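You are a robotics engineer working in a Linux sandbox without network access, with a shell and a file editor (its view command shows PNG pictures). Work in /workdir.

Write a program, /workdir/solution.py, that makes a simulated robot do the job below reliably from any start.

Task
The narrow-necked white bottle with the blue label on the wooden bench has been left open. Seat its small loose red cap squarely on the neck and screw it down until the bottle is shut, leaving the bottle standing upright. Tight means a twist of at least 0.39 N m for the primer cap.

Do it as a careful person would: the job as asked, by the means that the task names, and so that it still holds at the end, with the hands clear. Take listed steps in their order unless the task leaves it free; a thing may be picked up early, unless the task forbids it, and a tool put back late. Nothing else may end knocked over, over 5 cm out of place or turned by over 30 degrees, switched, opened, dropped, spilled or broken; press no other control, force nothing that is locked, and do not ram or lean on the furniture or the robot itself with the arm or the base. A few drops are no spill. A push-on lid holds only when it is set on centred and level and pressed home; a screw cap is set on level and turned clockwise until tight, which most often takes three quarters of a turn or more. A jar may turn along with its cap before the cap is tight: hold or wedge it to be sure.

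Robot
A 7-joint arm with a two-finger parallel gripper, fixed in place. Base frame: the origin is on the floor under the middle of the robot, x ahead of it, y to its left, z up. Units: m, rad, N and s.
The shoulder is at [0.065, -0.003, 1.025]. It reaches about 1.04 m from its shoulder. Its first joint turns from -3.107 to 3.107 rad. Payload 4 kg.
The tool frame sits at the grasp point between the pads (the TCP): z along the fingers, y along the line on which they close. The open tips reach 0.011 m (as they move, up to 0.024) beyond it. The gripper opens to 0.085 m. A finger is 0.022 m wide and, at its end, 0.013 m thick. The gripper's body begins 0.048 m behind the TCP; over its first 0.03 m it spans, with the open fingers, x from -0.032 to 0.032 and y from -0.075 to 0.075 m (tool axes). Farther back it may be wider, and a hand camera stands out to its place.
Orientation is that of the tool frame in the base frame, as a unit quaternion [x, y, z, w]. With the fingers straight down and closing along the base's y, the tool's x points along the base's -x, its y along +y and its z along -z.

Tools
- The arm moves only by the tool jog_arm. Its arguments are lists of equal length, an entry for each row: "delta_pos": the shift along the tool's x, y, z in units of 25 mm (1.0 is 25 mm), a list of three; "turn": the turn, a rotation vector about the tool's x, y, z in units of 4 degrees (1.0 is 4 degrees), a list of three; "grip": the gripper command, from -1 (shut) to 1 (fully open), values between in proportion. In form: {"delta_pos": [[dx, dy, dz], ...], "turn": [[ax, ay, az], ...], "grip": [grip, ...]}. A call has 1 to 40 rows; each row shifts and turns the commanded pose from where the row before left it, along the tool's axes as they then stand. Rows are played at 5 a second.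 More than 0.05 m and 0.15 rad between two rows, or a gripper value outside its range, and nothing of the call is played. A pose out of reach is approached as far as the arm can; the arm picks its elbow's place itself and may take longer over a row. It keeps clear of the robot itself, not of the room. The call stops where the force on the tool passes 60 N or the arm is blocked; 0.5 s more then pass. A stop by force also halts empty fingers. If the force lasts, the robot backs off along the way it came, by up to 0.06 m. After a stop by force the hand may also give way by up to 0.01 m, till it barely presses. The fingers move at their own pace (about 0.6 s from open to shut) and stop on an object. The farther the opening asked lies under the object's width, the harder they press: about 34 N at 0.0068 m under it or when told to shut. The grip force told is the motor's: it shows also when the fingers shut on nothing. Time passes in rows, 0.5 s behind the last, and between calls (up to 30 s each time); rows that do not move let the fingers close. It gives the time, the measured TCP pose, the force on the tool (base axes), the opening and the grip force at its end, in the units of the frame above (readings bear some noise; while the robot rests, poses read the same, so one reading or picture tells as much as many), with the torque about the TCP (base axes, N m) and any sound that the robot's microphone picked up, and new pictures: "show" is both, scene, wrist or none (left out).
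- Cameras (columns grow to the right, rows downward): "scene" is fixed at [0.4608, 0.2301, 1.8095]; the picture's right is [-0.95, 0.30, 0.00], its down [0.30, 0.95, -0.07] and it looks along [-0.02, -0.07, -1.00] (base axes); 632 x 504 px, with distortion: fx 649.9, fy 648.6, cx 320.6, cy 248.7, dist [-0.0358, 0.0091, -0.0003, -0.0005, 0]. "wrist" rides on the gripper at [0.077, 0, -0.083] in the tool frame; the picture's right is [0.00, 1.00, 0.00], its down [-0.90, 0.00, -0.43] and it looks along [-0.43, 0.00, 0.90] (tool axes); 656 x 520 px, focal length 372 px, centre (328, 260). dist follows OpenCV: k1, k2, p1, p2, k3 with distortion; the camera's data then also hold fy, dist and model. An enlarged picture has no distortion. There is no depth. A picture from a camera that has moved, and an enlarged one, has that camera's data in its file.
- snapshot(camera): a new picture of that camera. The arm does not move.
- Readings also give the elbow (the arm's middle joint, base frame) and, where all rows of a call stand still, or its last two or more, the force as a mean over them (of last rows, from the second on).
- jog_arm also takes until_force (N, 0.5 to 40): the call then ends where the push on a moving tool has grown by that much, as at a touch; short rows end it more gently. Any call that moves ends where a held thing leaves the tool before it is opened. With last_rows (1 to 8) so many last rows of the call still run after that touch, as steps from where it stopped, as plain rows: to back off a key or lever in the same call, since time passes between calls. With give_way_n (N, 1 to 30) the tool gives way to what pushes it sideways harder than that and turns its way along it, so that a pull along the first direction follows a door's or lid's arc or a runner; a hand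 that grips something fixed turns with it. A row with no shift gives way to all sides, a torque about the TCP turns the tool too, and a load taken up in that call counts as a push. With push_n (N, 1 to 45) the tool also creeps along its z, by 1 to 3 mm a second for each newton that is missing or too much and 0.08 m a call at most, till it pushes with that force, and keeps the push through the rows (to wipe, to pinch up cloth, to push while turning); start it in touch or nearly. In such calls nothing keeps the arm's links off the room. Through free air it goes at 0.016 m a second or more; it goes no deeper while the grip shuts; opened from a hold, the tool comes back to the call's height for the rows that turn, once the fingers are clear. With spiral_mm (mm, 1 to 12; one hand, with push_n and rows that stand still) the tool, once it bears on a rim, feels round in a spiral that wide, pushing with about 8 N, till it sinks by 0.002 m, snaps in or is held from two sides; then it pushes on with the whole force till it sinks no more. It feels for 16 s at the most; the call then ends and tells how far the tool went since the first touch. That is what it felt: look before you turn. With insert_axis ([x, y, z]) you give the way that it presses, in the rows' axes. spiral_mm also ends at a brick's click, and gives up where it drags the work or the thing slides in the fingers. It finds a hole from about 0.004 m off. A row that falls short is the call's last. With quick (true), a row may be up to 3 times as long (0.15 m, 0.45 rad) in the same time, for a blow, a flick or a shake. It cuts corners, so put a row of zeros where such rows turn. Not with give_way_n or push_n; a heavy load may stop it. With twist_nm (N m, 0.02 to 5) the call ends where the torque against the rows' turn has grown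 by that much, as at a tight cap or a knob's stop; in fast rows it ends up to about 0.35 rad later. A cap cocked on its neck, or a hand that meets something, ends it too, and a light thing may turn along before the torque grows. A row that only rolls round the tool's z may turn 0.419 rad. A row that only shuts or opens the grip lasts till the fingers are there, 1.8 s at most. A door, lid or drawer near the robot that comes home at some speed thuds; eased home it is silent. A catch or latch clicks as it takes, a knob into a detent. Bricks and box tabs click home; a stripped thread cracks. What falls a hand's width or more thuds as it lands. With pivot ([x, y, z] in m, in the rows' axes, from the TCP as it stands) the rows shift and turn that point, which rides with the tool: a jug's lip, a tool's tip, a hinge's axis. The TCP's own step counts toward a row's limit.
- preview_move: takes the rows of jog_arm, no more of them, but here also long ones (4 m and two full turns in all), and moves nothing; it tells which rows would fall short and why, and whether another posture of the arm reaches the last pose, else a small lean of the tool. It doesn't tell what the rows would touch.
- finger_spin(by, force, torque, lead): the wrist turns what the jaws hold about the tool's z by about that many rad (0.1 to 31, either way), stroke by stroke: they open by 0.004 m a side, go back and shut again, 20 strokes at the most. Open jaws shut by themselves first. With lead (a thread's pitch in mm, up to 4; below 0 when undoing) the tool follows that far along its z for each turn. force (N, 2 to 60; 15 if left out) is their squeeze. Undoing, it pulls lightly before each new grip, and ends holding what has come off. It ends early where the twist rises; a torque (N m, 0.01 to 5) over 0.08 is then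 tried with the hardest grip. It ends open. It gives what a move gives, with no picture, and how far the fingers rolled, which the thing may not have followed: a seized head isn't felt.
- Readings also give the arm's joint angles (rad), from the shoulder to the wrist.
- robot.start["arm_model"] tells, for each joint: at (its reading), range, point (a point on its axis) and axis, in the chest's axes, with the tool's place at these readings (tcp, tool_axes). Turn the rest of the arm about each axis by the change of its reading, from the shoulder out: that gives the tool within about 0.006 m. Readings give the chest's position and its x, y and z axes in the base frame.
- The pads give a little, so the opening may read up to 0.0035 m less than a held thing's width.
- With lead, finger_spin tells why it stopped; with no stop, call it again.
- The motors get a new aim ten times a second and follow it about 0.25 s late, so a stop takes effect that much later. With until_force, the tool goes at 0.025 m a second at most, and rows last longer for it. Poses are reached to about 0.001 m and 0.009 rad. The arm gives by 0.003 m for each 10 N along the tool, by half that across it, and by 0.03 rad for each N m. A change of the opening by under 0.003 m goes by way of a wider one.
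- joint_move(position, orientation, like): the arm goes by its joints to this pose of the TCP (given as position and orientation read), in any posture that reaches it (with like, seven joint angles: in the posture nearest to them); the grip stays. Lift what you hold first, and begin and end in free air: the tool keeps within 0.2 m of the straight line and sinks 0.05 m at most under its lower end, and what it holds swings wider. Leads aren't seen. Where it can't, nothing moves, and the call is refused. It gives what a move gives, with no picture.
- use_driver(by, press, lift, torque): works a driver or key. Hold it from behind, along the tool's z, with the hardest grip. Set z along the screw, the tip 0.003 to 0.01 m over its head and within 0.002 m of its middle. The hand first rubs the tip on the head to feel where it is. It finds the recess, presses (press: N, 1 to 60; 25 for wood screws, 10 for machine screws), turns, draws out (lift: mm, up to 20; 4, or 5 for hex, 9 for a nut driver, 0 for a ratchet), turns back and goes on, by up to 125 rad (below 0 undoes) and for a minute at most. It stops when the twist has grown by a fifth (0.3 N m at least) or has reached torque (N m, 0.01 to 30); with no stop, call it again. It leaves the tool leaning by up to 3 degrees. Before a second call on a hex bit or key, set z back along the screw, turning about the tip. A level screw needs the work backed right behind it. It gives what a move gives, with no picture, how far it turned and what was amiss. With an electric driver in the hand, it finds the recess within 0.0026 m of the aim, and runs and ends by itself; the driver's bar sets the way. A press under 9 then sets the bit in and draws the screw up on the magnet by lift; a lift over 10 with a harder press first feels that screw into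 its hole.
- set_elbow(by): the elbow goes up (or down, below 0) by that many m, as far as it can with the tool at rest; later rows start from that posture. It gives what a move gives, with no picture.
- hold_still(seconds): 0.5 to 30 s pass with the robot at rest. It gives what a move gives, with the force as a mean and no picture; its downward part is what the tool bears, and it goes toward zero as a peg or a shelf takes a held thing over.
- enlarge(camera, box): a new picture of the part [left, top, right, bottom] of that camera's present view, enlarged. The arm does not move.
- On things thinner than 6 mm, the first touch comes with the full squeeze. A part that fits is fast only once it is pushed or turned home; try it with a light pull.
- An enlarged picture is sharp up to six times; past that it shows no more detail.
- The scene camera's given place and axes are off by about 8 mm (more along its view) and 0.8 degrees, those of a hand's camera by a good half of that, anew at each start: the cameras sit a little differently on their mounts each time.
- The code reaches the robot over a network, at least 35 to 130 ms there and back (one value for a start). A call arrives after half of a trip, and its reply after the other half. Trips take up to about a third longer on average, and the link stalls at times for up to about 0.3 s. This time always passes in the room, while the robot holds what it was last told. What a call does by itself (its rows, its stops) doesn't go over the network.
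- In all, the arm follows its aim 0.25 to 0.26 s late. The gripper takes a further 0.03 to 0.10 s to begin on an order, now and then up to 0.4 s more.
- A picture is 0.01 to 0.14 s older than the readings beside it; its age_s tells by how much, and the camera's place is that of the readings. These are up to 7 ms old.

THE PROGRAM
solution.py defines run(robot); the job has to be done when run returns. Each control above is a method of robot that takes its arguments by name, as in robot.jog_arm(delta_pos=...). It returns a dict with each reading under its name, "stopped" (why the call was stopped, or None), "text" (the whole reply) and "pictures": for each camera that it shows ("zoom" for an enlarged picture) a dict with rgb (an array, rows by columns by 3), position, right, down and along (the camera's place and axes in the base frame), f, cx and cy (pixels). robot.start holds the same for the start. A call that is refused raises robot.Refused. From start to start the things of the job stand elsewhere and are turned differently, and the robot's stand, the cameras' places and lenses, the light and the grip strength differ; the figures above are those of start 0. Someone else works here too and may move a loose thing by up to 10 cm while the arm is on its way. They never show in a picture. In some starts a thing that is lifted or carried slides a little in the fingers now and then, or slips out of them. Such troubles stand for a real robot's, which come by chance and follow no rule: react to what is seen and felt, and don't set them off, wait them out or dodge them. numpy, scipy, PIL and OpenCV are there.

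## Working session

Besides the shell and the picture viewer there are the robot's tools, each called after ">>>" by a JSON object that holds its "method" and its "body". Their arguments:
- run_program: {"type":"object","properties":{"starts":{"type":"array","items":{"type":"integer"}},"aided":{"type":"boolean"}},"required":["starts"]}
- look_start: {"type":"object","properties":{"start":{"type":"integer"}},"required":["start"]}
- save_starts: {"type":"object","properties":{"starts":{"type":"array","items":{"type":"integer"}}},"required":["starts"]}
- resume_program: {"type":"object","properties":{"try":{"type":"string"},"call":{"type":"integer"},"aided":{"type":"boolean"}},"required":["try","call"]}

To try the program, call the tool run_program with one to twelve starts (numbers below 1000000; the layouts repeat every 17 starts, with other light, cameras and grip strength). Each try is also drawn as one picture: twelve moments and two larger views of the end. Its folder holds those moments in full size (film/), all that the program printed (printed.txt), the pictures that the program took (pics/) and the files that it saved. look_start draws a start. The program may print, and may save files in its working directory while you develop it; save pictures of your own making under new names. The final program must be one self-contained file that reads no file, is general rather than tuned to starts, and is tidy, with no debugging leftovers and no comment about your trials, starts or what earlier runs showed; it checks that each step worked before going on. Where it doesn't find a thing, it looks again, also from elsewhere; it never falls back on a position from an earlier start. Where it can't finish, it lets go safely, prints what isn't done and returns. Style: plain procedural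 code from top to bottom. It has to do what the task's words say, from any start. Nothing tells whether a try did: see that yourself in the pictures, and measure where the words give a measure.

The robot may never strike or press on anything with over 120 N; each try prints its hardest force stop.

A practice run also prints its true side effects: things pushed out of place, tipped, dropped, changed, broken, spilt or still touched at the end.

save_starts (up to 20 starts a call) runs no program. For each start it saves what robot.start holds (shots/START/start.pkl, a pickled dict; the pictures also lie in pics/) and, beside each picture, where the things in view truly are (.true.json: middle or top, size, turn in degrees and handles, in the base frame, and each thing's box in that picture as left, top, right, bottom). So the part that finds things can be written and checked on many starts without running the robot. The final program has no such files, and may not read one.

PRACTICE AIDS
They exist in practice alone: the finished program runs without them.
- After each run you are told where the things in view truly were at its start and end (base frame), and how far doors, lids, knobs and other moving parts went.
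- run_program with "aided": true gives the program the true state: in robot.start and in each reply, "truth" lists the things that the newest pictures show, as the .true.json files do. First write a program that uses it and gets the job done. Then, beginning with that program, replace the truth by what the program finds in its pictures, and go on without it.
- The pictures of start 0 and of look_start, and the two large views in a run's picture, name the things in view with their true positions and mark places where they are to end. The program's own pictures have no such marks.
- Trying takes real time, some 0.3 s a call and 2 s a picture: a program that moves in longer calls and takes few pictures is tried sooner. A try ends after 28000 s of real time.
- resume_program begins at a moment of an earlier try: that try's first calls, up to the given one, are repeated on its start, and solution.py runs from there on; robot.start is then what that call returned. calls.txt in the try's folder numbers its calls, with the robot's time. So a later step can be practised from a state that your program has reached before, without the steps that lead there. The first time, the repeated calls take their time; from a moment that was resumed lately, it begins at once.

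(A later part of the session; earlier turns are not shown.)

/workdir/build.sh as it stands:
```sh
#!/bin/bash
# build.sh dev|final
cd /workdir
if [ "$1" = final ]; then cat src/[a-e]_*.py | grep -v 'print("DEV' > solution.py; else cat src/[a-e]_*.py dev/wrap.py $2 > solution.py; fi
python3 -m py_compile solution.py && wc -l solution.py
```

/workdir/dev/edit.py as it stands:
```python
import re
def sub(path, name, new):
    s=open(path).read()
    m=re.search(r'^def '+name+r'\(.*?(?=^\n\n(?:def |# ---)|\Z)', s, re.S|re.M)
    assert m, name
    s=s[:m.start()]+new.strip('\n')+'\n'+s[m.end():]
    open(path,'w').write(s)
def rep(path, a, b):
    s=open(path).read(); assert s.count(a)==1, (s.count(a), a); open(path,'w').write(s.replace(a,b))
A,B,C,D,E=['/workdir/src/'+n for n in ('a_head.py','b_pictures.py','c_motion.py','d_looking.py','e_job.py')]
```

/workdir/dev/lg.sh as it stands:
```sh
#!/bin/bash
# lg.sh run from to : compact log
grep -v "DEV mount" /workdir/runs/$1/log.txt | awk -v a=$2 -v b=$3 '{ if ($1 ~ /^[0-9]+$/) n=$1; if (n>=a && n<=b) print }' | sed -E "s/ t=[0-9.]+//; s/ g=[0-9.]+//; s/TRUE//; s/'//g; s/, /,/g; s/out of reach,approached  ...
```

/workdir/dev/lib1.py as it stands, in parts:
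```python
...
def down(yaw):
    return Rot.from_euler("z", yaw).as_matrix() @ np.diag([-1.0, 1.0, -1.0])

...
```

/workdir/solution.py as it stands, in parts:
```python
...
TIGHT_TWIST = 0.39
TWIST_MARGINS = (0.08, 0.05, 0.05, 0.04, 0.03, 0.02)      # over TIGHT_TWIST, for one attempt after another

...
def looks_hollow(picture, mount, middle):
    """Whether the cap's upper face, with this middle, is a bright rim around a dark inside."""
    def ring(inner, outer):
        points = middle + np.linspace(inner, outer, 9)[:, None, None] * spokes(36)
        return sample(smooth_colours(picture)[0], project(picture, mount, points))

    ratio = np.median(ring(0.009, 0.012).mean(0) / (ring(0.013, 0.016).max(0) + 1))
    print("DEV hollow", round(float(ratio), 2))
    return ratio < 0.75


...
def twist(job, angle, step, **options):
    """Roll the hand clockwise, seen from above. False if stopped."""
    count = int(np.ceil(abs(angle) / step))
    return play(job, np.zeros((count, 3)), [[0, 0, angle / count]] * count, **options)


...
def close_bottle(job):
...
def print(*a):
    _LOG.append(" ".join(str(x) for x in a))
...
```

>>> {"method": "run_program", "body": {"starts": [46,47,48,49,51,52,53,54,55,56,57,58], "aided": true}}

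```text
start 46: the program ran to its end; ended at 381 s after 200 calls; force stops 0; side effects: none; picture: runs/024_start46/film.png
truly, at the start (base frame, m): primer bottle middle [0.335, 0.369, 0.934], turned -120.0 degrees; primer cap middle [0.516, 0.205, 0.858], turned -45.0 degrees
truly, at the end (base frame, m): primer bottle middle [0.336, 0.371, 0.934], turned -123.0 degrees; primer cap middle [0.336, 0.371, 1.014], turned 27.0 degrees; measuring beaker middle [0.391, 0.575, 0.897], turned -45.0 degrees; cement pot middle [0.551, 0.453, 0.875], turned -45.0 degrees; right-foot shoe sole middle [0.165, 0.526, 0.86], turned -42.0 degrees; rubber stamp middle [0.622, 0.382, 0.889], turned -45.0 degrees; bench scale tare button middle [0.437, 0.657, 0.869], slid to -0.0 (shut 0.0, open 0.002)
truly, parts that move: activator dial turns from 0 (shut) to 180 (open) degrees: 0 at the start, 0 to 0 on the way, 0 at the end; bench scale tare button slides from 0 (shut) to 2 (open) mm: -0 at the start, -0 to -0 on the way, -0 at the end
['DEV turned 248 True', 'DEV tight True 5 55 0.02 0.0249', 'Done: the cap is on and tight.'] calls 200 {'raise_elbow': 3, 'find_cap': 4, 'pick_cap': 4, 'put_cap_down': 2} ['52:put_cap_on:heard: thud', '77:put_cap_down:stopped in row 20: the force on the tool changed by as much as was ask', '99:put_cap_down:stopped in row 17: the force on the tool changed by as much as was ask']

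start 47: the program ran to its end; ended at 212 s after 140 calls; force stops 0; side effects: none; picture: runs/024_start47/film.png
truly, at the start (base frame, m): primer bottle middle [0.459, 0.229, 0.934], turned 39.0 degrees; primer cap middle [0.551, 0.241, 0.858], turned -45.0 degrees
truly, at the end (base frame, m): primer bottle middle [0.46, 0.227, 0.934], turned 26.0 degrees; primer cap middle [0.46, 0.227, 1.014], turned 64.0 degrees; rubber stamp middle [0.657, 0.417, 0.889], turned -45.0 degrees; wiping rag middle [0.718, 0.178, 0.851]; cement pot middle [0.587, 0.488, 0.875], turned -45.0 degrees; roughed shoe middle [0.826, 0.355, 0.998], turned -135.0 degrees
truly, parts that move: bench supply switch turns from 0 (shut) to 90 (open) degrees: 90 at the start, 90 to 90 on the way, 90 at the end
['DEV turned 256 True', 'DEV tight True 5 55 0.06 0.0165', 'Done: the cap is on and tight.'] calls 140 {'find_cap': 2, 'pick_cap': 2} ['33:put_cap_on:heard: thud']

start 48: the program ran to its end; ended at 132 s after 73 calls; force stops 0; side effects: none; picture: runs/024_start48/film.png
truly, at the start (base frame, m): primer bottle middle [0.346, 0.301, 0.934], turned 68.0 degrees; primer cap middle [0.551, 0.17, 0.858], turned -45.0 degrees; rubber stamp middle [0.657, 0.347, 0.889], turned -45.0 degrees; cement pot middle [0.587, 0.417, 0.875], turned -45.0 degrees
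truly, at the end (base frame, m): primer bottle middle [0.346, 0.301, 0.934], turned 68.0 degrees
truly, parts that move: bench scale tare button slides from 0 (shut) to 2 (open) mm: -0 at the start, -0 to -0 on the way, -0 at the end; activator dial turns from 0 (shut) to 180 (open) degrees: 0 at the start, 0 to 0 on the way, 0 at the end
['Not done: the cap is not to be seen on the bench.'] calls 73 {'find_cap': 2} ['35:seat_cap:heard: thud, thud | stopped in row 5: the held thing left the tool; th']

start 49: the program ran to its end; ended at 214 s after 136 calls; force stops 0; side effects: none; picture: runs/024_start49/film.png
truly, at the start (base frame, m): primer bottle middle [0.47, 0.305, 0.934], turned -24.0 degrees; right-foot shoe sole middle [0.2, 0.491, 0.86], turned -42.0 degrees; measuring beaker middle [0.457, 0.462, 0.897], turned -45.0 degrees
truly, at the end (base frame, m): primer bottle middle [0.472, 0.304, 0.934], turned -33.0 degrees; primer cap middle [0.472, 0.304, 1.014], turned 85.0 degrees; measuring beaker middle [0.457, 0.462, 0.897], turned -45.0 degrees; cement pot middle [0.587, 0.417, 0.875], turned -45.0 degrees; rubber stamp middle [0.657, 0.347, 0.889], turned -45.0 degrees; roughed shoe middle [0.826, 0.285, 0.998], turned -135.0 degrees
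truly, parts that move: bench scale tare button slides from 0 (shut) to 2 (open) mm: -0 at the start, -0 to -0 on the way, -0 at the end
['DEV turned 252 True', 'DEV tight True 5 55 0.03 0.0162', 'Done: the cap is on and tight.'] calls 136 {'raise_elbow': 2, 'find_cap': 2, 'pick_cap': 2} ['36:put_cap_on:heard: thud']

start 51: the program ran to its end; ended at 366 s after 207 calls; force stops 0; side effects: none; picture: runs/024_start51/film.png
truly, at the start (base frame, m): primer bottle middle [0.512, 0.235, 0.934], turned 42.0 degrees
truly, at the end (base frame, m): primer bottle middle [0.51, 0.232, 0.934], turned 35.0 degrees; primer cap middle [0.51, 0.232, 1.014], turned -67.0 degrees; measuring beaker middle [0.53, 0.53, 0.897], turned -45.0 degrees; rubber stamp middle [0.728, 0.417, 0.889], turned -45.0 degrees; cement pot middle [0.657, 0.488, 0.875], turned -45.0 degrees; wiping rag middle [0.789, 0.178, 0.851]
truly, parts that move: bench supply switch turns from 0 (shut) to 90 (open) degrees: 90 at the start, 90 to 90 on the way, 90 at the end; bench scale tare button slides from 0 (shut) to 2 (open) mm: -0 at the start, -0 to -0 on the way, -0 at the end; solvent spray trigger turns from 0 (shut) to 20 (open) degrees: -0 at the start, -0 to -0 on the way, -0 at the end
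['DEV turned 247 True', 'DEV tight False 5 55 0.37 0.0184', 'DEV tight True 4 55 0.04 0.0157', 'Done: the cap is on and tight.'] calls 207 {'find_cap': 4, 'pick_cap': 4, 'put_cap_down': 2, 'press_on_cap': 2} ['51:put_cap_on:heard: thud', '78:put_cap_down:stopped in row 19: the force on the tool changed by as much as was ask', '96:put_cap_down:stopped in row 19: the force on the tool changed by as much as was ask', '176:rise:stopped in row 3: the held thing left the tool; the commanded pose is ']

start 52: the program ran to its end; ended at 323 s after 183 calls; force stops 0; side effects: none; picture: runs/024_start52/film.png
truly, at the start (base frame, m): primer bottle middle [0.46, 0.32, 0.934], turned -97.0 degrees; right-foot shoe sole middle [0.236, 0.526, 0.86], turned -42.0 degrees; measuring beaker middle [0.405, 0.585, 0.897], turned -45.0 degrees
truly, at the end (base frame, m): primer bottle middle [0.462, 0.318, 0.934], turned -101.0 degrees; primer cap middle [0.462, 0.318, 1.014], turned -137.0 degrees; cement pot middle [0.622, 0.453, 0.875], turned -45.0 degrees; rubber stamp middle [0.693, 0.382, 0.889], turned -45.0 degrees; measuring beaker middle [0.405, 0.585, 0.897], turned -45.0 degrees; roughed shoe middle [0.861, 0.32, 0.998], turned -135.0 degrees; right-foot shoe sole middle [0.236, 0.526, 0.86], turned -42.0 degrees
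truly, parts that move: bench scale tare button slides from 0 (shut) to 2 (open) mm: -0 at the start, -0 to -0 on the way, -0 at the end
['DEV turned 247 True', 'DEV tight True 5 55 0.02 0.0308', 'Done: the cap is on and tight.'] calls 183 {'raise_elbow': 2, 'find_cap': 4, 'pick_cap': 4, 'put_cap_down': 2} ['40:put_cap_on:heard: thud', '70:put_cap_down:stopped in row 18: the force on the tool changed by as much as was ask', '88:put_cap_down:stopped in row 18: the force on the tool changed by as much as was ask']

start 53: the program ran to its end; ended at 333 s after 192 calls; force stops 0; side effects: none; picture: runs/024_start53/film.png
truly, at the start (base frame, m): primer bottle middle [0.389, 0.398, 0.934], turned 52.0 degrees; measuring beaker middle [0.436, 0.483, 0.897], turned -45.0 degrees; primer cap middle [0.551, 0.17, 0.858], turned -45.0 degrees; cement pot middle [0.587, 0.417, 0.875], turned -45.0 degrees; right-foot shoe sole middle [0.2, 0.491, 0.86], turned -42.0 degrees; rubber stamp middle [0.657, 0.347, 0.889], turned -45.0 degrees; bench scale tare button middle [0.473, 0.622, 0.869], slid to -0.0 (shut 0.0, open 0.002)
truly, at the end (base frame, m): primer bottle middle [0.389, 0.401, 0.934], turned 43.0 degrees; primer cap middle [0.389, 0.401, 1.014], turned 118.0 degrees; measuring beaker middle [0.436, 0.483, 0.897], turned -45.0 degrees; cement pot middle [0.587, 0.417, 0.875], turned -45.0 degrees; right-foot shoe sole middle [0.2, 0.491, 0.86], turned -42.0 degrees; bench scale tare button middle [0.473, 0.622, 0.869], slid to -0.0 (shut 0.0, open 0.002); rubber stamp middle [0.657, 0.347, 0.889], turned -45.0 degrees
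truly, parts that move: bench scale tare button slides from 0 (shut) to 2 (open) mm: -0 at the start, -0 to -0 on the way, -0 at the end; activator dial turns from 0 (shut) to 180 (open) degrees: 0 at the start, 0 to 0 on the way, 0 at the end
['DEV turned 251 True', 'DEV tight True 5 55 0.07 0.0147', 'Done: the cap is on and tight.'] calls 192 {'raise_elbow': 2, 'find_cap': 4, 'pick_cap': 4, 'put_cap_down': 2} ['40:put_cap_on:heard: thud', '68:put_cap_down:stopped in row 18: the force on the tool changed by as much as was ask', '90:put_cap_down:stopped in row 17: the force on the tool changed by as much as was ask']

start 54: the program ran to its end; ended at 278 s after 158 calls; force stops 0; side effects: none; picture: runs/024_start54/film.png
truly, at the start (base frame, m): primer bottle middle [0.479, 0.202, 0.934], turned 89.0 degrees
truly, at the end (base frame, m): primer bottle middle [0.478, 0.203, 0.934], turned 77.0 degrees; primer cap middle [0.478, 0.203, 1.014], turned -37.0 degrees; rubber stamp middle [0.728, 0.347, 0.889], turned -45.0 degrees; cement pot middle [0.657, 0.417, 0.875], turned -45.0 degrees
truly, parts that move: bench scale tare button slides from 0 (shut) to 2 (open) mm: -0 at the start, -0 to -0 on the way, -0 at the end; rougher switch turns from 0 (shut) to 60 (open) degrees: 0 at the start, 0 to 0 on the way, 0 at the end
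['DEV turned 256 True', 'DEV tight True 5 55 0.0 0.0146', 'Done: the cap is on and tight.'] calls 158 {'raise_elbow': 2, 'find_cap': 3, 'pick_cap': 3, 'put_cap_down': 1} ['37:put_cap_on:heard: thud', '63:put_cap_down:stopped in row 18: the force on the tool changed by as much as was ask']

start 55: the program ran to its end; ended at 348 s after 199 calls; force stops 0; side effects: none; picture: runs/024_start55/film.png
truly, at the start (base frame, m): primer bottle middle [0.513, 0.176, 0.934], turned -101.0 degrees
truly, at the end (base frame, m): primer bottle middle [0.517, 0.178, 0.934], turned -109.0 degrees; primer cap middle [0.517, 0.178, 1.014], turned 171.0 degrees; rubber stamp middle [0.728, 0.347, 0.889], turned -45.0 degrees; cement pot middle [0.657, 0.417, 0.875], turned -45.0 degrees; wiping rag middle [0.789, 0.107, 0.851]; roughed shoe middle [0.897, 0.285, 0.998], turned -135.0 degrees
['DEV turned 249 True', 'DEV tight False 5 55 0.39 0.02', 'DEV tight True 4 55 0.01 0.0157', 'Done: the cap is on and tight.'] calls 199 {'find_cap': 4, 'pick_cap': 4, 'put_cap_down': 2, 'press_on_cap': 2} ['33:put_cap_on:heard: thud', '57:put_cap_down:stopped in row 19: the force on the tool changed by as much as was ask', '75:put_cap_down:stopped in row 18: the force on the tool changed by as much as was ask', '167:rise:stopped in row 3: the held thing left the tool; the commanded pose is ']

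start 56: the program ran to its end; ended at 258 s after 167 calls; force stops 0; side effects: none; picture: runs/024_start56/film.png
truly, at the start (base frame, m): primer bottle middle [0.275, 0.335, 0.934], turned -136.0 degrees; right-foot shoe sole middle [0.165, 0.526, 0.86], turned -42.0 degrees
truly, at the end (base frame, m): primer bottle middle [0.277, 0.336, 0.934], turned -141.0 degrees; primer cap middle [0.277, 0.336, 1.014], turned 83.0 degrees; measuring beaker middle [0.419, 0.501, 0.897], turned -45.0 degrees; right-foot shoe sole middle [0.165, 0.526, 0.86], turned -42.0 degrees; cement pot middle [0.551, 0.453, 0.875], turned -45.0 degrees
truly, parts that move: bench scale tare button slides from 0 (shut) to 2 (open) mm: -0 at the start, -0 to -0 on the way, -0 at the end
['DEV turned 248 True', 'DEV tight False 5 55 0.36 0.0186', 'DEV tight True 4 55 0.01 0.0159', 'Done: the cap is on and tight.'] calls 167 {'find_cap': 2, 'pick_cap': 2, 'press_on_cap': 2} ['35:put_cap_on:heard: thud', '139:rise:stopped in row 3: the held thing left the tool; the commanded pose is ']

start 57: the program ran to its end; ended at 268 s after 171 calls; force stops 0; side effects: none; picture: runs/024_start57/film.png
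truly, at the start (base frame, m): primer bottle middle [0.515, 0.298, 0.934], turned -45.0 degrees; right-foot shoe sole middle [0.306, 0.526, 0.86], turned -42.0 degrees; measuring beaker middle [0.475, 0.586, 0.897], turned -45.0 degrees
truly, at the end (base frame, m): primer bottle middle [0.516, 0.294, 0.934], turned -54.0 degrees; primer cap middle [0.516, 0.294, 1.014], turned 57.0 degrees; cement pot middle [0.693, 0.453, 0.875], turned -45.0 degrees; rubber stamp middle [0.764, 0.382, 0.889], turned -45.0 degrees; measuring beaker middle [0.475, 0.586, 0.897], turned -45.0 degrees; right-foot shoe sole middle [0.306, 0.526, 0.86], turned -42.0 degrees
truly, parts that move: bench supply switch turns from 0 (shut) to 90 (open) degrees: 90 at the start, 90 to 90 on the way, 90 at the end; bench scale tare button slides from 0 (shut) to 2 (open) mm: -0 at the start, -0 to -0 on the way, -0 at the end
['DEV turned 249 True', 'DEV tight False 5 55 0.41 0.0184', 'DEV tight True 4 55 0.02 0.0152', 'Done: the cap is on and tight.'] calls 171 {'find_cap': 2, 'pick_cap': 2, 'press_on_cap': 2} ['34:put_cap_on:heard: thud', '137:rise:stopped in row 3: the held thing left the tool; the commanded pose is ']

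start 58: the program ran to its end; ended at 344 s after 186 calls; force stops 0; side effects: none; picture: runs/024_start58/film.png
truly, at the start (base frame, m): primer bottle middle [0.375, 0.297, 0.934], turned 97.0 degrees; primer cap middle [0.552, 0.24, 0.858], turned -45.0 degrees
truly, at the end (base frame, m): primer bottle middle [0.375, 0.297, 0.934], turned 92.0 degrees; primer cap middle [0.375, 0.297, 1.014], turned -49.0 degrees; measuring beaker middle [0.384, 0.606, 0.897], turned -45.0 degrees; cement pot middle [0.587, 0.488, 0.875], turned -45.0 degrees; rubber stamp middle [0.658, 0.417, 0.889], turned -45.0 degrees
truly, parts that move: bench supply switch turns from 0 (shut) to 90 (open) degrees: 90 at the start, 90 to 90 on the way, 90 at the end; solvent spray trigger turns from 0 (shut) to 20 (open) degrees: -0 at the start, -0 to -0 on the way, -0 at the end; rougher switch turns from 0 (shut) to 60 (open) degrees: 0 at the start, 0 to 0 on the way, 0 at the end
['DEV turned 247 True', 'DEV tight True 5 55 0.02 0.0156', 'Done: the cap is on and tight.'] calls 186 {'find_cap': 4, 'pick_cap': 4, 'put_cap_down': 2} ['44:put_cap_on:heard: thud', '67:put_cap_down:stopped in row 19: the force on the tool changed by as much as was ask', '86:put_cap_down:stopped in row 18: the force on the tool changed by as much as was ask']
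```

```bash
cd /workdir && dev/lg.sh 024_start48 30 73 150 | cut -c1-170; ls runs/024_start48/film
```

```text
30 pick_cap>grip>move {until_force: 5} p=[0.5517,0.1702,0.8772] yaw=-12.0 lean=[0.  0.1] F=[-0.13,0.09,-0.35] T=[-0.03,-0.01,0.02] w=0.0551 J=[0.29,0.
31 grip>settle>nudge  p=[0.5519,0.1703,0.8756] yaw=-12.0 lean=[0.  0.1] F=[-0.1,0.06,0.02] T=[0.0,0.0,-0.02] w=0.0551 J=[0.29,0.66,-0.06,1.49,0.04,0.9
32 grip>settle>nudge  p=[0.5521,0.1702,0.8743] yaw=-12.0 lean=[0.  0.1] F=[-0.03,-0.13,-0.23] T=[0.03,-0.02,0.0] w=0.0551 J=[0.29,0.66,-0.06,1.49,0.04
33 pick_cap>grip>set_opening  p=[0.552,0.1702,0.8743] yaw=-12.0 lean=[0.  0.1] F=[-0.04,0.01,-0.1] T=[-0.01,-0.01,0.0] w=0.0309 J=[0.29,0.66,-0.06,1.4
34 seat_cap>rise>move  p=[0.5519,0.1708,1.0721] yaw=-11.9 lean=[0.  0.2] F=[0.9,0.4,-0.2] T=[0.02,0.04,0.01] w=0.0309 J=[0.29,0.52,-0.08,1.09,0.04,1.5
35 put_cap_on>seat_cap>move  p=[0.4949,0.2052,1.0727] yaw=-12.0 lean=[-0.1  0.1] F=[-0.21,0.18,-0.02] T=[0.01,0.0,-0.03] w=0.0001 J=[0.37,0.42,-0.11,1
    !! heard: thud,thud | stopped in row 5: the held thing left the tool
36 put_cap_on>seat_cap  p=[0.4945,0.2033,1.0726] yaw=-12.0 lean=[-5.   2.6] F=[0.02,0.09,0.16] T=[0.0,0.01,-0.03] w=0.0397 J=[0.32,0.46,-0.12,1.18,-0.
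37 put_cap_on>seat_cap>set_opening  p=[0.4945,0.2033,1.0727] yaw=-12.0 lean=[-5.   2.6] F=[-0.02,-0.15,0.07] T=[-0.01,-0.02,0.02] w=0.0001 J=[0.32,0.4
38 travel>rise>move  p=[0.4945,0.2031,1.0877] yaw=-12.0 lean=[-5.   2.7] F=[-0.2,0.4,0.1] T=[-0.05,0.02,-0.03] w=0.0001 J=[0.32,0.46,-0.12,1.14,-0.02,
39 over_mouth>travel>move  p=[0.3652,0.3049,1.0886] yaw=9.5 lean=[-0.4 -0.2] F=[-0.38,0.28,0.35] T=[0.0,-0.01,-0.01] w=0.0001 J=[0.58,0.31,-0.29,1.37,
40 see_capped_neck>travel>move  p=[0.3904,0.3081,1.0773] yaw=9.5 lean=[0.1 0.2] F=[0.43,0.05,-0.01] T=[0.0,-0.01,0.02] w=0.0552 J=[0.56,0.35,-0.28,1.3
41 seat_cap>see_capped_neck>close_up enlarge  [(bottle,[0.346,0.301,0.934],68.0,0)]
42 travel>rise>move  p=[0.3901,0.3079,1.0878] yaw=9.5 lean=[0.1 0.2] F=[0.4,-0.6,0.4] T=[-0.01,0.01,-0.01] w=0.085 J=[0.56,0.35,-0.28,1.31,0.09,1.49,2
43 look_from>travel>move  p=[0.3901,0.3074,1.1887] yaw=-16.9 lean=[ 0.3 -0.2] F=[-0.2,-0.02,0.44] T=[0.02,-0.01,0.04] w=0.085 J=[0.63,0.36,-0.21,0.96,
44 find_cap>look_from>snapshot snapshot  [(bottle,[0.346,0.301,0.934],68.0,0)]
45 look_from>travel>move  p=[0.3902,0.3074,1.1901] yaw=-137.0 lean=[-0.3  0. ] F=[-0.02,-0.02,-0.2] T=[0.0,-0.03,0.0] w=0.085 J=[0.84,0.36,0.17,0.96,-
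46 find_cap>look_from>snapshot snapshot  [(bottle,[0.346,0.301,0.934],68.0,0)]
47 look_from>travel>move  p=[0.3898,0.3078,1.1903] yaw=102.9 lean=[0.1 0.2] F=[-0.2,0.02,0.07] T=[0.03,0.0,-0.01] w=0.085 J=[1.08,0.38,0.6,0.97,-0.22,
48 find_cap>look_from>snapshot snapshot  [(bottle,[0.346,0.301,0.934],68.0,0)]
49 look_from>travel>move  p=[0.5501,0.3073,1.1882] yaw=91.6 lean=[9.  5.5] F=[0.34,-0.1,-0.05] T=[-0.01,0.0,0.01] w=0.085 J=[0.77,0.59,0.61,0.64,-0.38
50 find_cap>look_from>snapshot snapshot  [(bottle,[0.346,0.301,0.934],68.0,0)]
51 look_from>travel>move  p=[0.5511,0.3088,1.1916] yaw=-148.0 lean=[9.7 5.5] F=[0.17,0.04,-0.2] T=[0.01,0.01,0.02] w=0.085 J=[0.66,0.57,0.28,0.62,-0.1
52 find_cap>look_from>snapshot snapshot  [(bottle,[0.346,0.301,0.934],68.0,0)]
53 look_from>travel>move  p=[0.55,0.3072,1.1898] yaw=-27.3 lean=[8.9 6.2] F=[0.16,-0.29,-0.1] T=[-0.04,-0.03,0.02] w=0.085 J=[0.53,0.57,-0.06,0.62,0.0
54 find_cap>look_from>snapshot snapshot  [(bottle,[0.346,0.301,0.934],68.0,0)]
55 look_from>travel>move  p=[0.3896,0.4683,1.1883] yaw=-5.2 lean=[5.6 8. ] F=[-0.28,0.16,0.12] T=[0.02,0.0,-0.01] w=0.085 J=[0.9,0.58,-0.17,0.62,0.11,
56 find_cap>look_from>snapshot snapshot  [(bottle,[0.346,0.301,0.934],68.0,0)]
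57 cap_in_view>see_loose_cap>close_up enlarge  [(bottle,[0.346,0.301,0.934],68.0,0)]
DEV hollow 0.76
DEV loose cap [0.9276 0.5031 0.8656] [-1.   -0.02  0.  ] 7.12
58 look_from>travel>move  p=[0.3922,0.4685,1.1894] yaw=-125.0 lean=[5.9 8.2] F=[0.07,-0.08,-0.07] T=[0.0,0.03,0.04] w=0.085 J=[1.02,0.57,0.18,0.63,-0.
59 find_cap>look_from>snapshot snapshot  [(bottle,[0.346,0.301,0.934],68.0,0)]
60 look_from>travel>move  p=[0.3903,0.4679,1.1901] yaw=114.6 lean=[5.8 8.1] F=[-0.24,0.17,0.14] T=[0.0,-0.02,-0.01] w=0.085 J=[1.14,0.58,0.54,0.64,-0.
61 find_cap>look_from>snapshot snapshot  [(bottle,[0.346,0.301,0.934],68.0,0)]
62 look_from>travel>move  p=[0.2293,0.3079,1.1895] yaw=120.4 lean=[0.  0.3] F=[-0.22,-0.51,-0.01] T=[-0.02,0.02,-0.04] w=0.085 J=[1.48,0.09,0.48,1.31,
63 find_cap>look_from>snapshot snapshot  [(bottle,[0.346,0.301,0.934],68.0,0)]
64 look_from>travel>move  p=[0.2312,0.3092,1.1891] yaw=-118.7 lean=[0. 0.] F=[-0.04,0.25,0.23] T=[0.04,0.0,-0.02] w=0.085 J=[1.39,0.1,0.38,1.3,-0.04,1
65 find_cap>look_from>snapshot snapshot  [(bottle,[0.346,0.301,0.934],68.0,0)]
66 look_from>travel>move  p=[0.2309,0.3072,1.1898] yaw=1.1 lean=[0. 0.] F=[-0.1,-0.11,0.25] T=[-0.01,-0.01,0.02] w=0.085 J=[1.2,0.1,0.16,1.3,-0.02,1.7
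67 find_cap>look_from>snapshot snapshot  [(bottle,[0.346,0.301,0.934],68.0,0)]
68 look_from>travel>move  p=[0.3912,0.1498,1.1905] yaw=-35.3 lean=[ 0.1 -0.3] F=[0.45,-0.5,-0.14] T=[-0.03,-0.02,-0.01] w=0.085 J=[0.87,0.13,0.54,1.27
69 find_cap>look_from>snapshot snapshot  [(bottle,[0.346,0.301,0.934],68.0,0)]
70 look_from>travel>move  p=[0.3898,0.1474,1.1883] yaw=-155.9 lean=[-0.1 -0.1] F=[0.04,-0.32,-0.22] T=[-0.03,-0.02,-0.01] w=0.085 J=[1.03,0.13,0.74,1.
71 find_cap>look_from>snapshot snapshot  [(bottle,[0.346,0.301,0.934],68.0,0)]
72 look_from>travel>move  p=[0.3904,0.1483,1.19] yaw=83.8 lean=[ 0.2 -0. ] F=[-0.09,-0.28,0.31] T=[-0.01,0.03,0.01] w=0.085 J=[1.25,0.17,1.04,1.29,-0.
73 find_cap>look_from>snapshot snapshot  [(bottle,[0.346,0.301,0.934],68.0,0)]
Not done: the cap is not to be seen on the bench.
00_0s.png
01_14s.png
02_19s.png
03_33s.png
04_49s.png
05_61s.png
06_67s.png
07_84s.png
08_97s.png
09_110s.png
10_119s.png
11_132s.png
```

View /workdir/runs/024_start48/film.png

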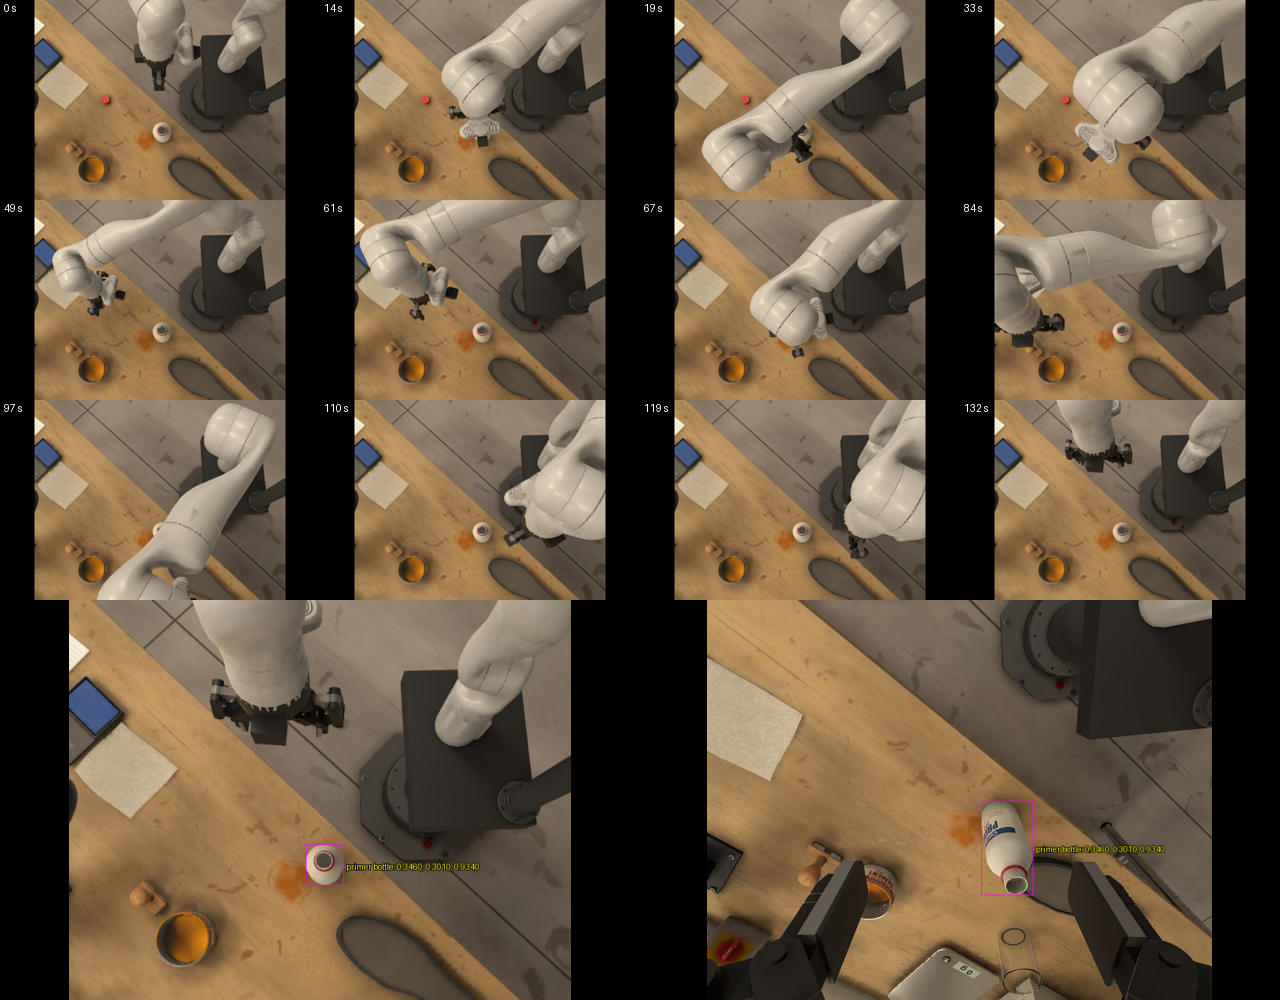

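```bash
cd /workdir && ./build.sh final && awk 'length>120{print FILENAME": "FNR": "length}' solution.py; grep -n "DEV\|truth\|open(" solution.py; python3 -m pyflakes solution.py 2>&1 | head; python3 - <<'EOF'
import ast,re
s=open('/workdir/solution.py').read(); t=ast.parse(s)
for n in t.body:
    names=[n.name] if isinstance(n,ast.FunctionDef) else [x.id for x in getattr(n,'targets',[])]
    for k in names:
        if len(re.findall(r'\b'+k+r'\b',s))<2: print('unused',k)
EOF
sed -n '1,62p' solution.py; sed -n '/fetching the cap/,$p' solution.py
```

```text
997 solution.py
python3.13: No module named pyflakes
"""Screw the loose red cap onto the open white bottle.

The hand camera finds the bottle and is calibrated on its mouth. The cap is picked
up, set on the neck and run down. The fingertips then press on the cap, so that the
bench holds the bottle, and give it the final, measured twist.
"""
import cv2
import numpy as np
from scipy.optimize import least_squares
from scipy.spatial.transform import Rotation

# Sizes in m. The bench height is only a first guess; it is measured on the bottle.
BENCH_GUESS = 0.85
BOTTLE_HEIGHT = 0.168
BOTTLE_RADIUS = 0.030
MOUTH_RADIUS = 0.0117      # inside of the neck
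COLLAR_DROP = 0.017        # the red collar lies this far under the mouth
CAP_RADIUS = 0.016
CAP_HEIGHT = 0.016
CAP_ROUNDING = 0.002       # of the top's edge
SEAT_DEPTH = 0.009         # the neck goes this far into the cap before the thread takes

HAND_LENGTH = 0.3095       # from the wrist's joint to the TCP
EASY_REACH = 0.700         # from the shoulder to the wrist's joint
FULL_REACH = 0.720         # farther out, the arm is all but straight
PRESS_REACH = 0.680        # farther out, the arm cannot press hard
LEAST_REACH = 0.380        # closer in, the elbow is folded too far
FULL_OPENING = 0.085
LOOKOUT_HEIGHT = 0.34      # of the TCP over the bench, for searching
CLEAR_OPENING = 0.055      # passes the cap on both sides
PRESS_OPENING = 0.016      # puts both fingertips on the cap's top
TIP_REACH = 0.0235         # of the nearly shut fingers beyond the TCP
FINGER_WIDTH = 0.022
GRIP_DEPTH = 0.017         # the held cap's middle lies this far beyond the TCP
HAND_BOXES = np.array([    # lowest and highest corner, in the tool's axes
    [[-0.012, -0.045, -0.035], [0.012, 0.045, 0.024]],      # fingers
    [[-0.020, -0.077, -0.100], [0.020, 0.077, -0.035]],     # knuckles
    [[-0.040, -0.030, -0.300], [0.040, 0.030, -0.048]],     # body
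    [[-0.056, -0.018, -0.130], [0.100, 0.018, -0.080]],     # camera and connector
    [[0.000, -0.045, -0.170], [0.085, 0.045, -0.135]]])     # module on the wrist

# Pitches of the hand about its closing line, in rad; above zero the camera's side goes up.
GRASP_PITCHES = np.radians([0, 10, -10, 20, -20, 30, -30, 40])
LOWEST_PITCH = np.radians(-35)
HIGHEST_PITCH = np.radians(53)

# Angle of the last joint, the mouth's place in the tool's axes, and the hand's tilt about them.
CALIBRATION_VIEWS = (
    (2.4, (0.0, 0.0, 0.10), (0.0, 0.0, 0.0)),
    (2.0, (0.0, 0.0, 0.05), (0.3, 0.0, 0.0)),
    (0.9, (0.045, 0.0, 0.06), (0.0, 0.0, 0.0)),
    (-0.2, (0.0, 0.0, 0.05), (0.0, -0.35, 0.0)),
    (-0.9, (0.02, -0.02, 0.07), (-0.3, 0.0, 0.0)),
    (-1.6, (0.0, 0.0, 0.045), (0.0, 0.1, 0.0)))

LEAST_TURN = np.radians(150)    # a cap that runs true turns farther than this before it is snug

# Forces in N and twists in N m.
RUNNING_PUSH = 18
SNUG_TWIST = 0.11
FINAL_PUSH = 55
TIGHT_TWIST = 0.39
# ---------------------------------------------------------------- fetching the cap

def clearance(job, point, facing):
    """Gap between the bottle and the hand in this pose."""
    heights = np.linspace(0, BOTTLE_HEIGHT, 29)
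    radii = np.where(heights < BOTTLE_HEIGHT - 0.02, BOTTLE_RADIUS, CAP_RADIUS)
    spine = facing.inv().apply(job["mouth"] - (BOTTLE_HEIGHT - heights)[:, None] * UP - point)
    outside = np.maximum(np.maximum(HAND_BOXES[:, :1] - spine, spine - HAND_BOXES[:, 1:]), 0)
    return (np.linalg.norm(outside, axis=-1) - radii).min()


def grasp_point(centre, facing):
    """Where the TCP goes to grip a cap at centre, with the fingers' lowest corner just over its foot."""
    down = facing.inv().apply(-UP)
    point = centre - facing.apply([0.007 * down[0], 0, GRIP_DEPTH])
    lowest = point[2] - TIP_REACH * down[2] - FINGER_WIDTH / 2 * abs(down[0])
    return point + max(0, centre[2] - CAP_HEIGHT / 2 + 0.0015 - lowest) * UP


def grasp_facing(job, centre, axis, pitches):
    """How to turn the hand at the cap: within reach, clear of the bottle, as upright as can be,
    and with its bulk toward the robot. A lying cap is taken with its top toward the camera."""
    def merit(facing):
        point = grasp_point(centre, facing)
        gap = clearance(job, point, facing)
        bulk = point + facing.apply([0.03, 0, -0.15]) - job["shoulder"]
        reach = stretch(job, point, facing)
        return (min(gap, 0.015) + 0.2 * min(gap, 0.03) - 0.1 * np.linalg.norm(bulk[:2])
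                - 0.04 * np.linalg.norm(lean_of(facing)) - 5 * max(0, reach - FULL_REACH)
                - 0.5 * max(0, LEAST_REACH - reach))

    yaws = [yaw_for(job, centre, wrist) for wrist in np.linspace(-2.6, 2.6, 53)]
    if abs(axis[2]) < 0.5:
        yaws = [yaw_for(job, centre, wrist) for wrist in np.linspace(-2.8, 2.8, 113)]
        yaws = [min(yaws, key=lambda yaw: np.cos(yaw) * axis[0] + np.sin(yaw) * axis[1])]
    return max((facing_down(yaw, pitch) for yaw in yaws for pitch in pitches), key=merit)


def grip(job, centre, facing):
    """Lower the open fingers beside the cap or the neck and shut them. False if they did not get it."""
    point = grasp_point(centre, facing)
    if not move(job, point + 0.002 * UP, facing, step=0.004, until_force=5):
        return False
    settle(job, point, facing)
    set_opening(job, 0)
    if 2 * MOUTH_RADIUS < job["reading"]["width"] < 2 * CAP_RADIUS + 0.004:
        down = facing.inv().apply(-UP)
        job["gripped"] = np.append(facing.inv().apply(centre - point), np.arcsin(down[0]))
        return True
    set_opening(job, CLEAR_OPENING)
    return False


def pick_cap(job, centre, axis):
    """Take the cap from the bench, looking again on the way. Gives its axis, or None if it got away."""
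    for _ in range(3):
        facing = grasp_facing(job, centre, axis, [LOWEST_PITCH] if axis[2] < -0.5 else GRASP_PITCHES)
        travel(job, np.append(centre[:2], job["mouth"][2] + 0.08), facing_down(yaw_of(facing)))
        picture = snapshot(job)
        mouth = job["mouth"]
        mouth_in_view(job, picture)
        bottle_moved = np.linalg.norm(job["mouth"] - mouth) > 0.01
        cap = cap_in_view(job, picture, centre)
        if cap is None:
            return None
        cap_moved = np.linalg.norm(cap[0] - centre) > 0.01 or cap[1] @ axis < 0.9
        centre, axis = cap
        if not (bottle_moved or cap_moved):
            break
    else:
        return None

    job["opening"] = CLEAR_OPENING
    if np.linalg.norm(lean_of(facing)) > 0.1:
        travel(job, np.append(centre[:2], job["mouth"][2] + 0.08), facing)
    if not move(job, grasp_point(centre, facing) + 0.03 * UP, facing, until_force=4):
        return None
    cap = see_loose_cap(job, centre)
    if cap is None or np.linalg.norm(cap[0] - centre) > 0.008 or abs(cap[1][2] - axis[2]) > 0.5:
        return None
    if job["free spot"] is None or np.linalg.norm((job["free spot"] - job["mouth"])[:2]) < 0.09:
        job["free spot"] = np.append(cap[0][:2], job["bench"] + CAP_HEIGHT / 2)
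    return axis if grip(job, cap[0], facing) else None


def put_cap_down(job, pitch):
    """Set the held cap on the free spot of the bench, with the hand at this pitch, and let go."""
    facing = grasp_facing(job, job["free spot"], UP, [pitch])
    point = grasp_point(job["free spot"], facing)
    if (travel(job, np.append(point[:2], job["mouth"][2] + 0.08), facing)
            and move(job, point + 0.025 * UP, facing, until_force=4)):
        move(job, point - 0.002 * UP, facing, step=0.0015, until_force=2)
    set_opening(job, CLEAR_OPENING)


# ---------------------------------------------------------------- the bottle's place

def working_stretch(job, mouth):
    """How far the arm stretches with its fingertips on the cap, for a bottle with its mouth there."""
    return stretch(job, mouth + (CAP_HEIGHT - SEAT_DEPTH + TIP_REACH) * UP, facing_down(0))


def bring_bottle_closer(job, cap):
    """Lift the bottle a little by its neck and set it down within the arm's reach, away from the cap."""
    def merit(shift):
        way = job["mouth"] + np.linspace(0.2, 1, 5)[:, None] * shift
        return 3 * min(np.linalg.norm((way - cap)[:, :2], axis=1).min(), 0.08) - np.linalg.norm(shift)

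    over_mouth(job, 0.0)
    shifts = [length * way for length in np.arange(0.01, 0.25, 0.005) for way in spokes(36)]
    shift = max((shift for shift in shifts if working_stretch(job, job["mouth"] + shift) < PRESS_REACH - 0.012),
                key=merit, default=None)
    if shift is None:
        raise RuntimeError("the bottle stands out of reach")
    neck = job["mouth"] - CAP_HEIGHT / 2 * UP
    _, facing = within_reach(job, neck, facing_down(bearing(job, neck) + np.pi), [0, 0, GRIP_DEPTH])
    job["opening"] = CLEAR_OPENING
    move(job, grasp_point(neck, facing) + 0.025 * UP, facing)
    if not grip(job, neck, facing):
        return
    point = job["at"]
    if move(job, point + 0.005 * UP, step=0.003):
        move(job, point + shift + 0.005 * UP, step=0.005, until_force=3)
    if holding(job):
        move(job, np.append(job["at"][:2], point[2] - 0.002), step=0.001, until_force=3)
    job["mouth"] = job["mouth"] + np.append((job["at"] - point)[:2], 0)
    set_opening(job, CLEAR_OPENING)


# ---------------------------------------------------------------- seating the cap

def lower_onto_neck(job, point, facing):
    """Feel the cap down over the neck; at point its edge is level with the mouth. False if it won't go."""
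    if not move(job, point + 0.008 * UP, facing, step=0.004, until_force=3):
        return False
    settle(job, point + 0.006 * UP, facing)
    for _ in range(5):
        for _ in range(18):
            if not holding(job) or job["force"][2] > 1.5 or point[2] - job["at"][2] > SEAT_DEPTH + 0.004:
                break
            nudge(job, np.append(0.4 * (point - job["at"])[:2], -0.0013))
        depth = point[2] - job["at"][2]
        if not holding(job) or job["force"][2] <= 1.5 or depth < -0.003:
            return False
        if depth > SEAT_DEPTH - 0.004:
            return True
        # The cap bears on one side of the rim, and that is the way it has to go.
        torque = mean_torque(job)
        nudge(job, 0.005 * UP)
        side = np.cross(UP, torque - mean_torque(job))
        point = point + 0.0006 * side / max(np.linalg.norm(side), 0.02)
        settle(job, point + 0.003 * UP, facing)
    return False


def seating_pose(job, middle, pitch):
    """The pose that holds the cap level with its edge at the mouth, with the least roll of the wrist."""
    edge = middle + Rotation.from_rotvec([0, pitch, 0]).apply([0, 0, CAP_HEIGHT / 2])
    for wrist in sorted(np.append(np.linspace(-2.6, 2.6, 27), job["wrist"]), key=lambda w: abs(w - job["wrist"])):
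        facing = facing_down(yaw_for(job, job["mouth"], wrist), -pitch if abs(pitch) > 0.03 else 0)
        point = job["mouth"] - facing.apply(edge)
        if stretch(job, point, facing) < FULL_REACH:
            break
    return point, facing


def seat_cap(job):
    """Carry the held cap to the bottle and leave it on the neck. False if it is not there in the end."""
    wrist = np.clip(job["wrist"], -2.6, 2.6)
    for _ in range(4):
        over_mouth(job, wrist)
        if not holding(job) or working_stretch(job, job["mouth"]) > PRESS_REACH:
            break
        held = see_held_cap(job)
        if held is None:
            wrist -= np.copysign(0.6, wrist)
            continue
        job["gripped"] = np.append(*held)
        if lower_onto_neck(job, *seating_pose(job, *held)):
            set_opening(job, CLEAR_OPENING)
            return True
    if holding(job):
        put_cap_down(job, -job["gripped"][3])
        return False
    job["opening"] = CLEAR_OPENING
    lost_at_neck = np.linalg.norm((job["at"] - job["mouth"])[:2]) < 0.04
    return lost_at_neck and see_capped_neck(job, job["mouth"], wrist) is not None


def put_cap_on(job):
    """Bring the cap from the bench to the neck. One that lies wrong is turned over, a quarter at a time."""
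    for _ in range(12):
        centre, axis = find_cap(job, job["at"])
        if working_stretch(job, job["mouth"]) > PRESS_REACH:
            bring_bottle_closer(job, centre)
            continue
        axis = pick_cap(job, centre, axis)
        if axis is None:
            continue
        if axis[2] < 0.5:
            put_cap_down(job, HIGHEST_PITCH)
        elif seat_cap(job):
            return
    raise RuntimeError("the cap could not be set on the bottle")


# ---------------------------------------------------------------- screwing it down

def ease(job, deeper=0.0, **options):
    """Give way to the sideways force and stand the hand upright, so that it presses straight down."""
    shift = np.append(0.00025 * job["force"][:2], -deeper)
    nudge(job, shift, 0.7 * np.cross(job["facing"].apply(UP), -UP), **options)


def turn_until_snug(job):
    """Turn the gripped cap as far as the wrist goes. A light push keeps the bottle from turning along.
    Gives the angle turned and whether the cap got snug."""
    play(job, [], [], rest=6, push_n=RUNNING_PUSH)
    turned, snug = 0.0, False
    while not snug and job["wrist"] > -2.2 and turned < 2 * np.pi:
        ease(job, push_n=RUNNING_PUSH)
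        before = yaw_of(job["facing"])
        snug = not twist(job, 0.7, 0.12, push_n=RUNNING_PUSH, twist_nm=SNUG_TWIST)
        turned += wrapped(before - yaw_of(job["facing"]))
    if not snug:
        play(job, [], [], rest=5, push_n=1)
    return turned, snug


def take_cap_off(job, turned):
    """Turn the gripped cap back and lift it off. False, with the fingers open, if the bottle came along."""
    twist(job, -turned - 0.3, 0.12, push_n=8)
    play(job, [], [], rest=5, push_n=1)
    point = job["at"]
    move(job, point + 0.012 * UP, step=0.002, rest=8)
    if job["force"][2] > -1.1:
        return True
    move(job, point, step=0.002, until_force=3)
    set_opening(job, CLEAR_OPENING)
    return False


def run_down(job):
    """Screw the cap down until it is snug. False if it is no longer on the neck."""
    total = 0.0
    for _ in range(6):
        seen = over_capped_neck(job, 2.6)
        if seen is None:
            return False
        if not grip(job, *seen):
            continue
        turned, snug = turn_until_snug(job)
        total += turned
        if snug and total < LEAST_TURN:
            # It binds too soon, so it sits cocked and has to be set on anew.
            if take_cap_off(job, turned) and not seat_cap(job):
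                return False
            total = 0.0
            continue
        set_opening(job, CLEAR_OPENING)
        if snug:
            return True
    raise RuntimeError("the cap does not run down its thread")


def press_on_cap(job, centre, facing, push):
    """Set the fingertips on the cap's top and build up the push by which the bench holds the bottle."""
    set_opening(job, PRESS_OPENING)
    point = centre + (CAP_HEIGHT / 2 + TIP_REACH + 0.004) * UP
    move(job, point, facing, step=0.01)
    settle(job, point, facing)
    play(job, [], [], rest=8, push_n=15)
    if abs(job["at"][2] - point[2] + 0.004) > 0.006 or job["force"][2] < 3:
        return False
    for part in (30, 30, 45, 45, 45):
        ease(job, rest=5, push_n=part)
    for _ in range(10):
        missing = push - job["force"][2]
        if abs(missing) < 1 and np.linalg.norm(job["force"][:2]) < 1 or missing > 20:
            break
        ease(job, deeper=0.00026 * missing)
    play(job, [], [], rest=10)
    return job["force"][2] > push - 4


def tighten(job):
    """Twist the snug cap with the pressing fingertips until the wrist feels that it is tight."""
    push, margins = FINAL_PUSH, list(TWIST_MARGINS)
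    while margins and push > FINAL_PUSH - 6:
        seen = over_capped_neck(job, np.clip(job["wrist"], -1.5, 2.5))
        if seen is None:
            raise RuntimeError("the cap is not to be seen on the bottle")
        tight = False
        if press_on_cap(job, *seen, push):
            twist(job, 0.26, 0.04, twist_nm=TIGHT_TWIST + margins.pop(0))
            tight = "torque" in str(job["reading"]["stopped"])
        else:
            push -= 1
        rise(job, job["mouth"][2] + 0.075)
        set_opening(job, CLEAR_OPENING)
        if tight:
            return
    raise RuntimeError("the cap is on, but the twist that makes it tight was not reached")


# ---------------------------------------------------------------- the job

def close_bottle(job):
    raise_elbow(job)
    find_bottle(job)
    for _ in range(3):
        put_cap_on(job)
        if run_down(job):
            break
        over_mouth(job, np.clip(job["wrist"], -2.6, 2.6))
    else:
        raise RuntimeError("the cap does not stay on the neck")
    tighten(job)
    if over_capped_neck(job, job["wrist"]) is None:
        raise RuntimeError("the bottle is not to be seen standing with its cap on")


def run(robot):
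    job = {"robot": robot, "mount": np.zeros(6), "bench": BENCH_GUESS, "opening": FULL_OPENING, "free spot": None}
    joints = robot.start["arm_model"]["point"]
    job["shoulder"] = np.add(robot.start["chest position"], [joints[0][0], joints[0][1], joints[1][2]])
    note(job, robot.start)
    job["mouth"] = (spot_mouths(robot.start["pictures"]["wrist"], job["mount"], job["bench"]) + [job["at"]])[0]
    try:
        close_bottle(job)
        print("Done: the cap is on and tight.")
    except (RuntimeError, robot.Refused) as trouble:
        print(f"Not done: {trouble}.")
        if holding(job) and job["free spot"] is not None:
            put_cap_down(job, -job["gripped"][3])
    rise(job, job["bench"] + LOOKOUT_HEIGHT)
```

```bash
cd /workdir && python3 - <<'EOF'
exec(open('/workdir/dev/edit.py').read())
rep(A,'''The hand camera finds the bottle and is calibrated on its mouth. The cap is picked
up, set on the neck and run down. The fingertips then press on the cap, so that the
bench holds the bottle, and give it the final, measured twist.
"""''','''The hand camera finds the bottle and is calibrated on its mouth. A bottle that stands
too far out is set closer. The cap is picked up, set on the neck and run down. The
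fingertips then press on the cap, so that the bench holds the bottle, and give it the
final, measured twist.

The dict job carries what is known so far: the last reading, the hand camera's error
("mount"), the bench's height, the bottle's mouth and how the cap sits in the fingers.
"""''')
rep(A,"(0.08, 0.05, 0.05, 0.04, 0.03, 0.02)      # over","(0.08, 0.05, 0.05, 0.04, 0.03, 0.02)    # over")
rep(E,"def close_bottle(job):\n","def close_bottle(job):\n    \"\"\"The steps of the job. Raises RuntimeError, with what is amiss, where one cannot be done.\"\"\"\n")
rep(B,'''    ratio = np.median(ring(0.009, 0.012).mean(0) / (ring(0.013, 0.016).max(0) + 1))
    print("DEV hollow", round(float(ratio), 2))
    return ratio < 0.75''','''    return np.median(ring(0.009, 0.012).mean(0) / (ring(0.013, 0.016).max(0) + 1)) < 0.75''')
EOF
./build.sh final && awk 'length>120{print FILENAME": "FNR": "length}' solution.py; grep -c "DEV" solution.py; md5sum solution.py
```

```text
1001 solution.py
0
387e0e4c08bff9539a2df3e0b655f9a8  solution.py
```

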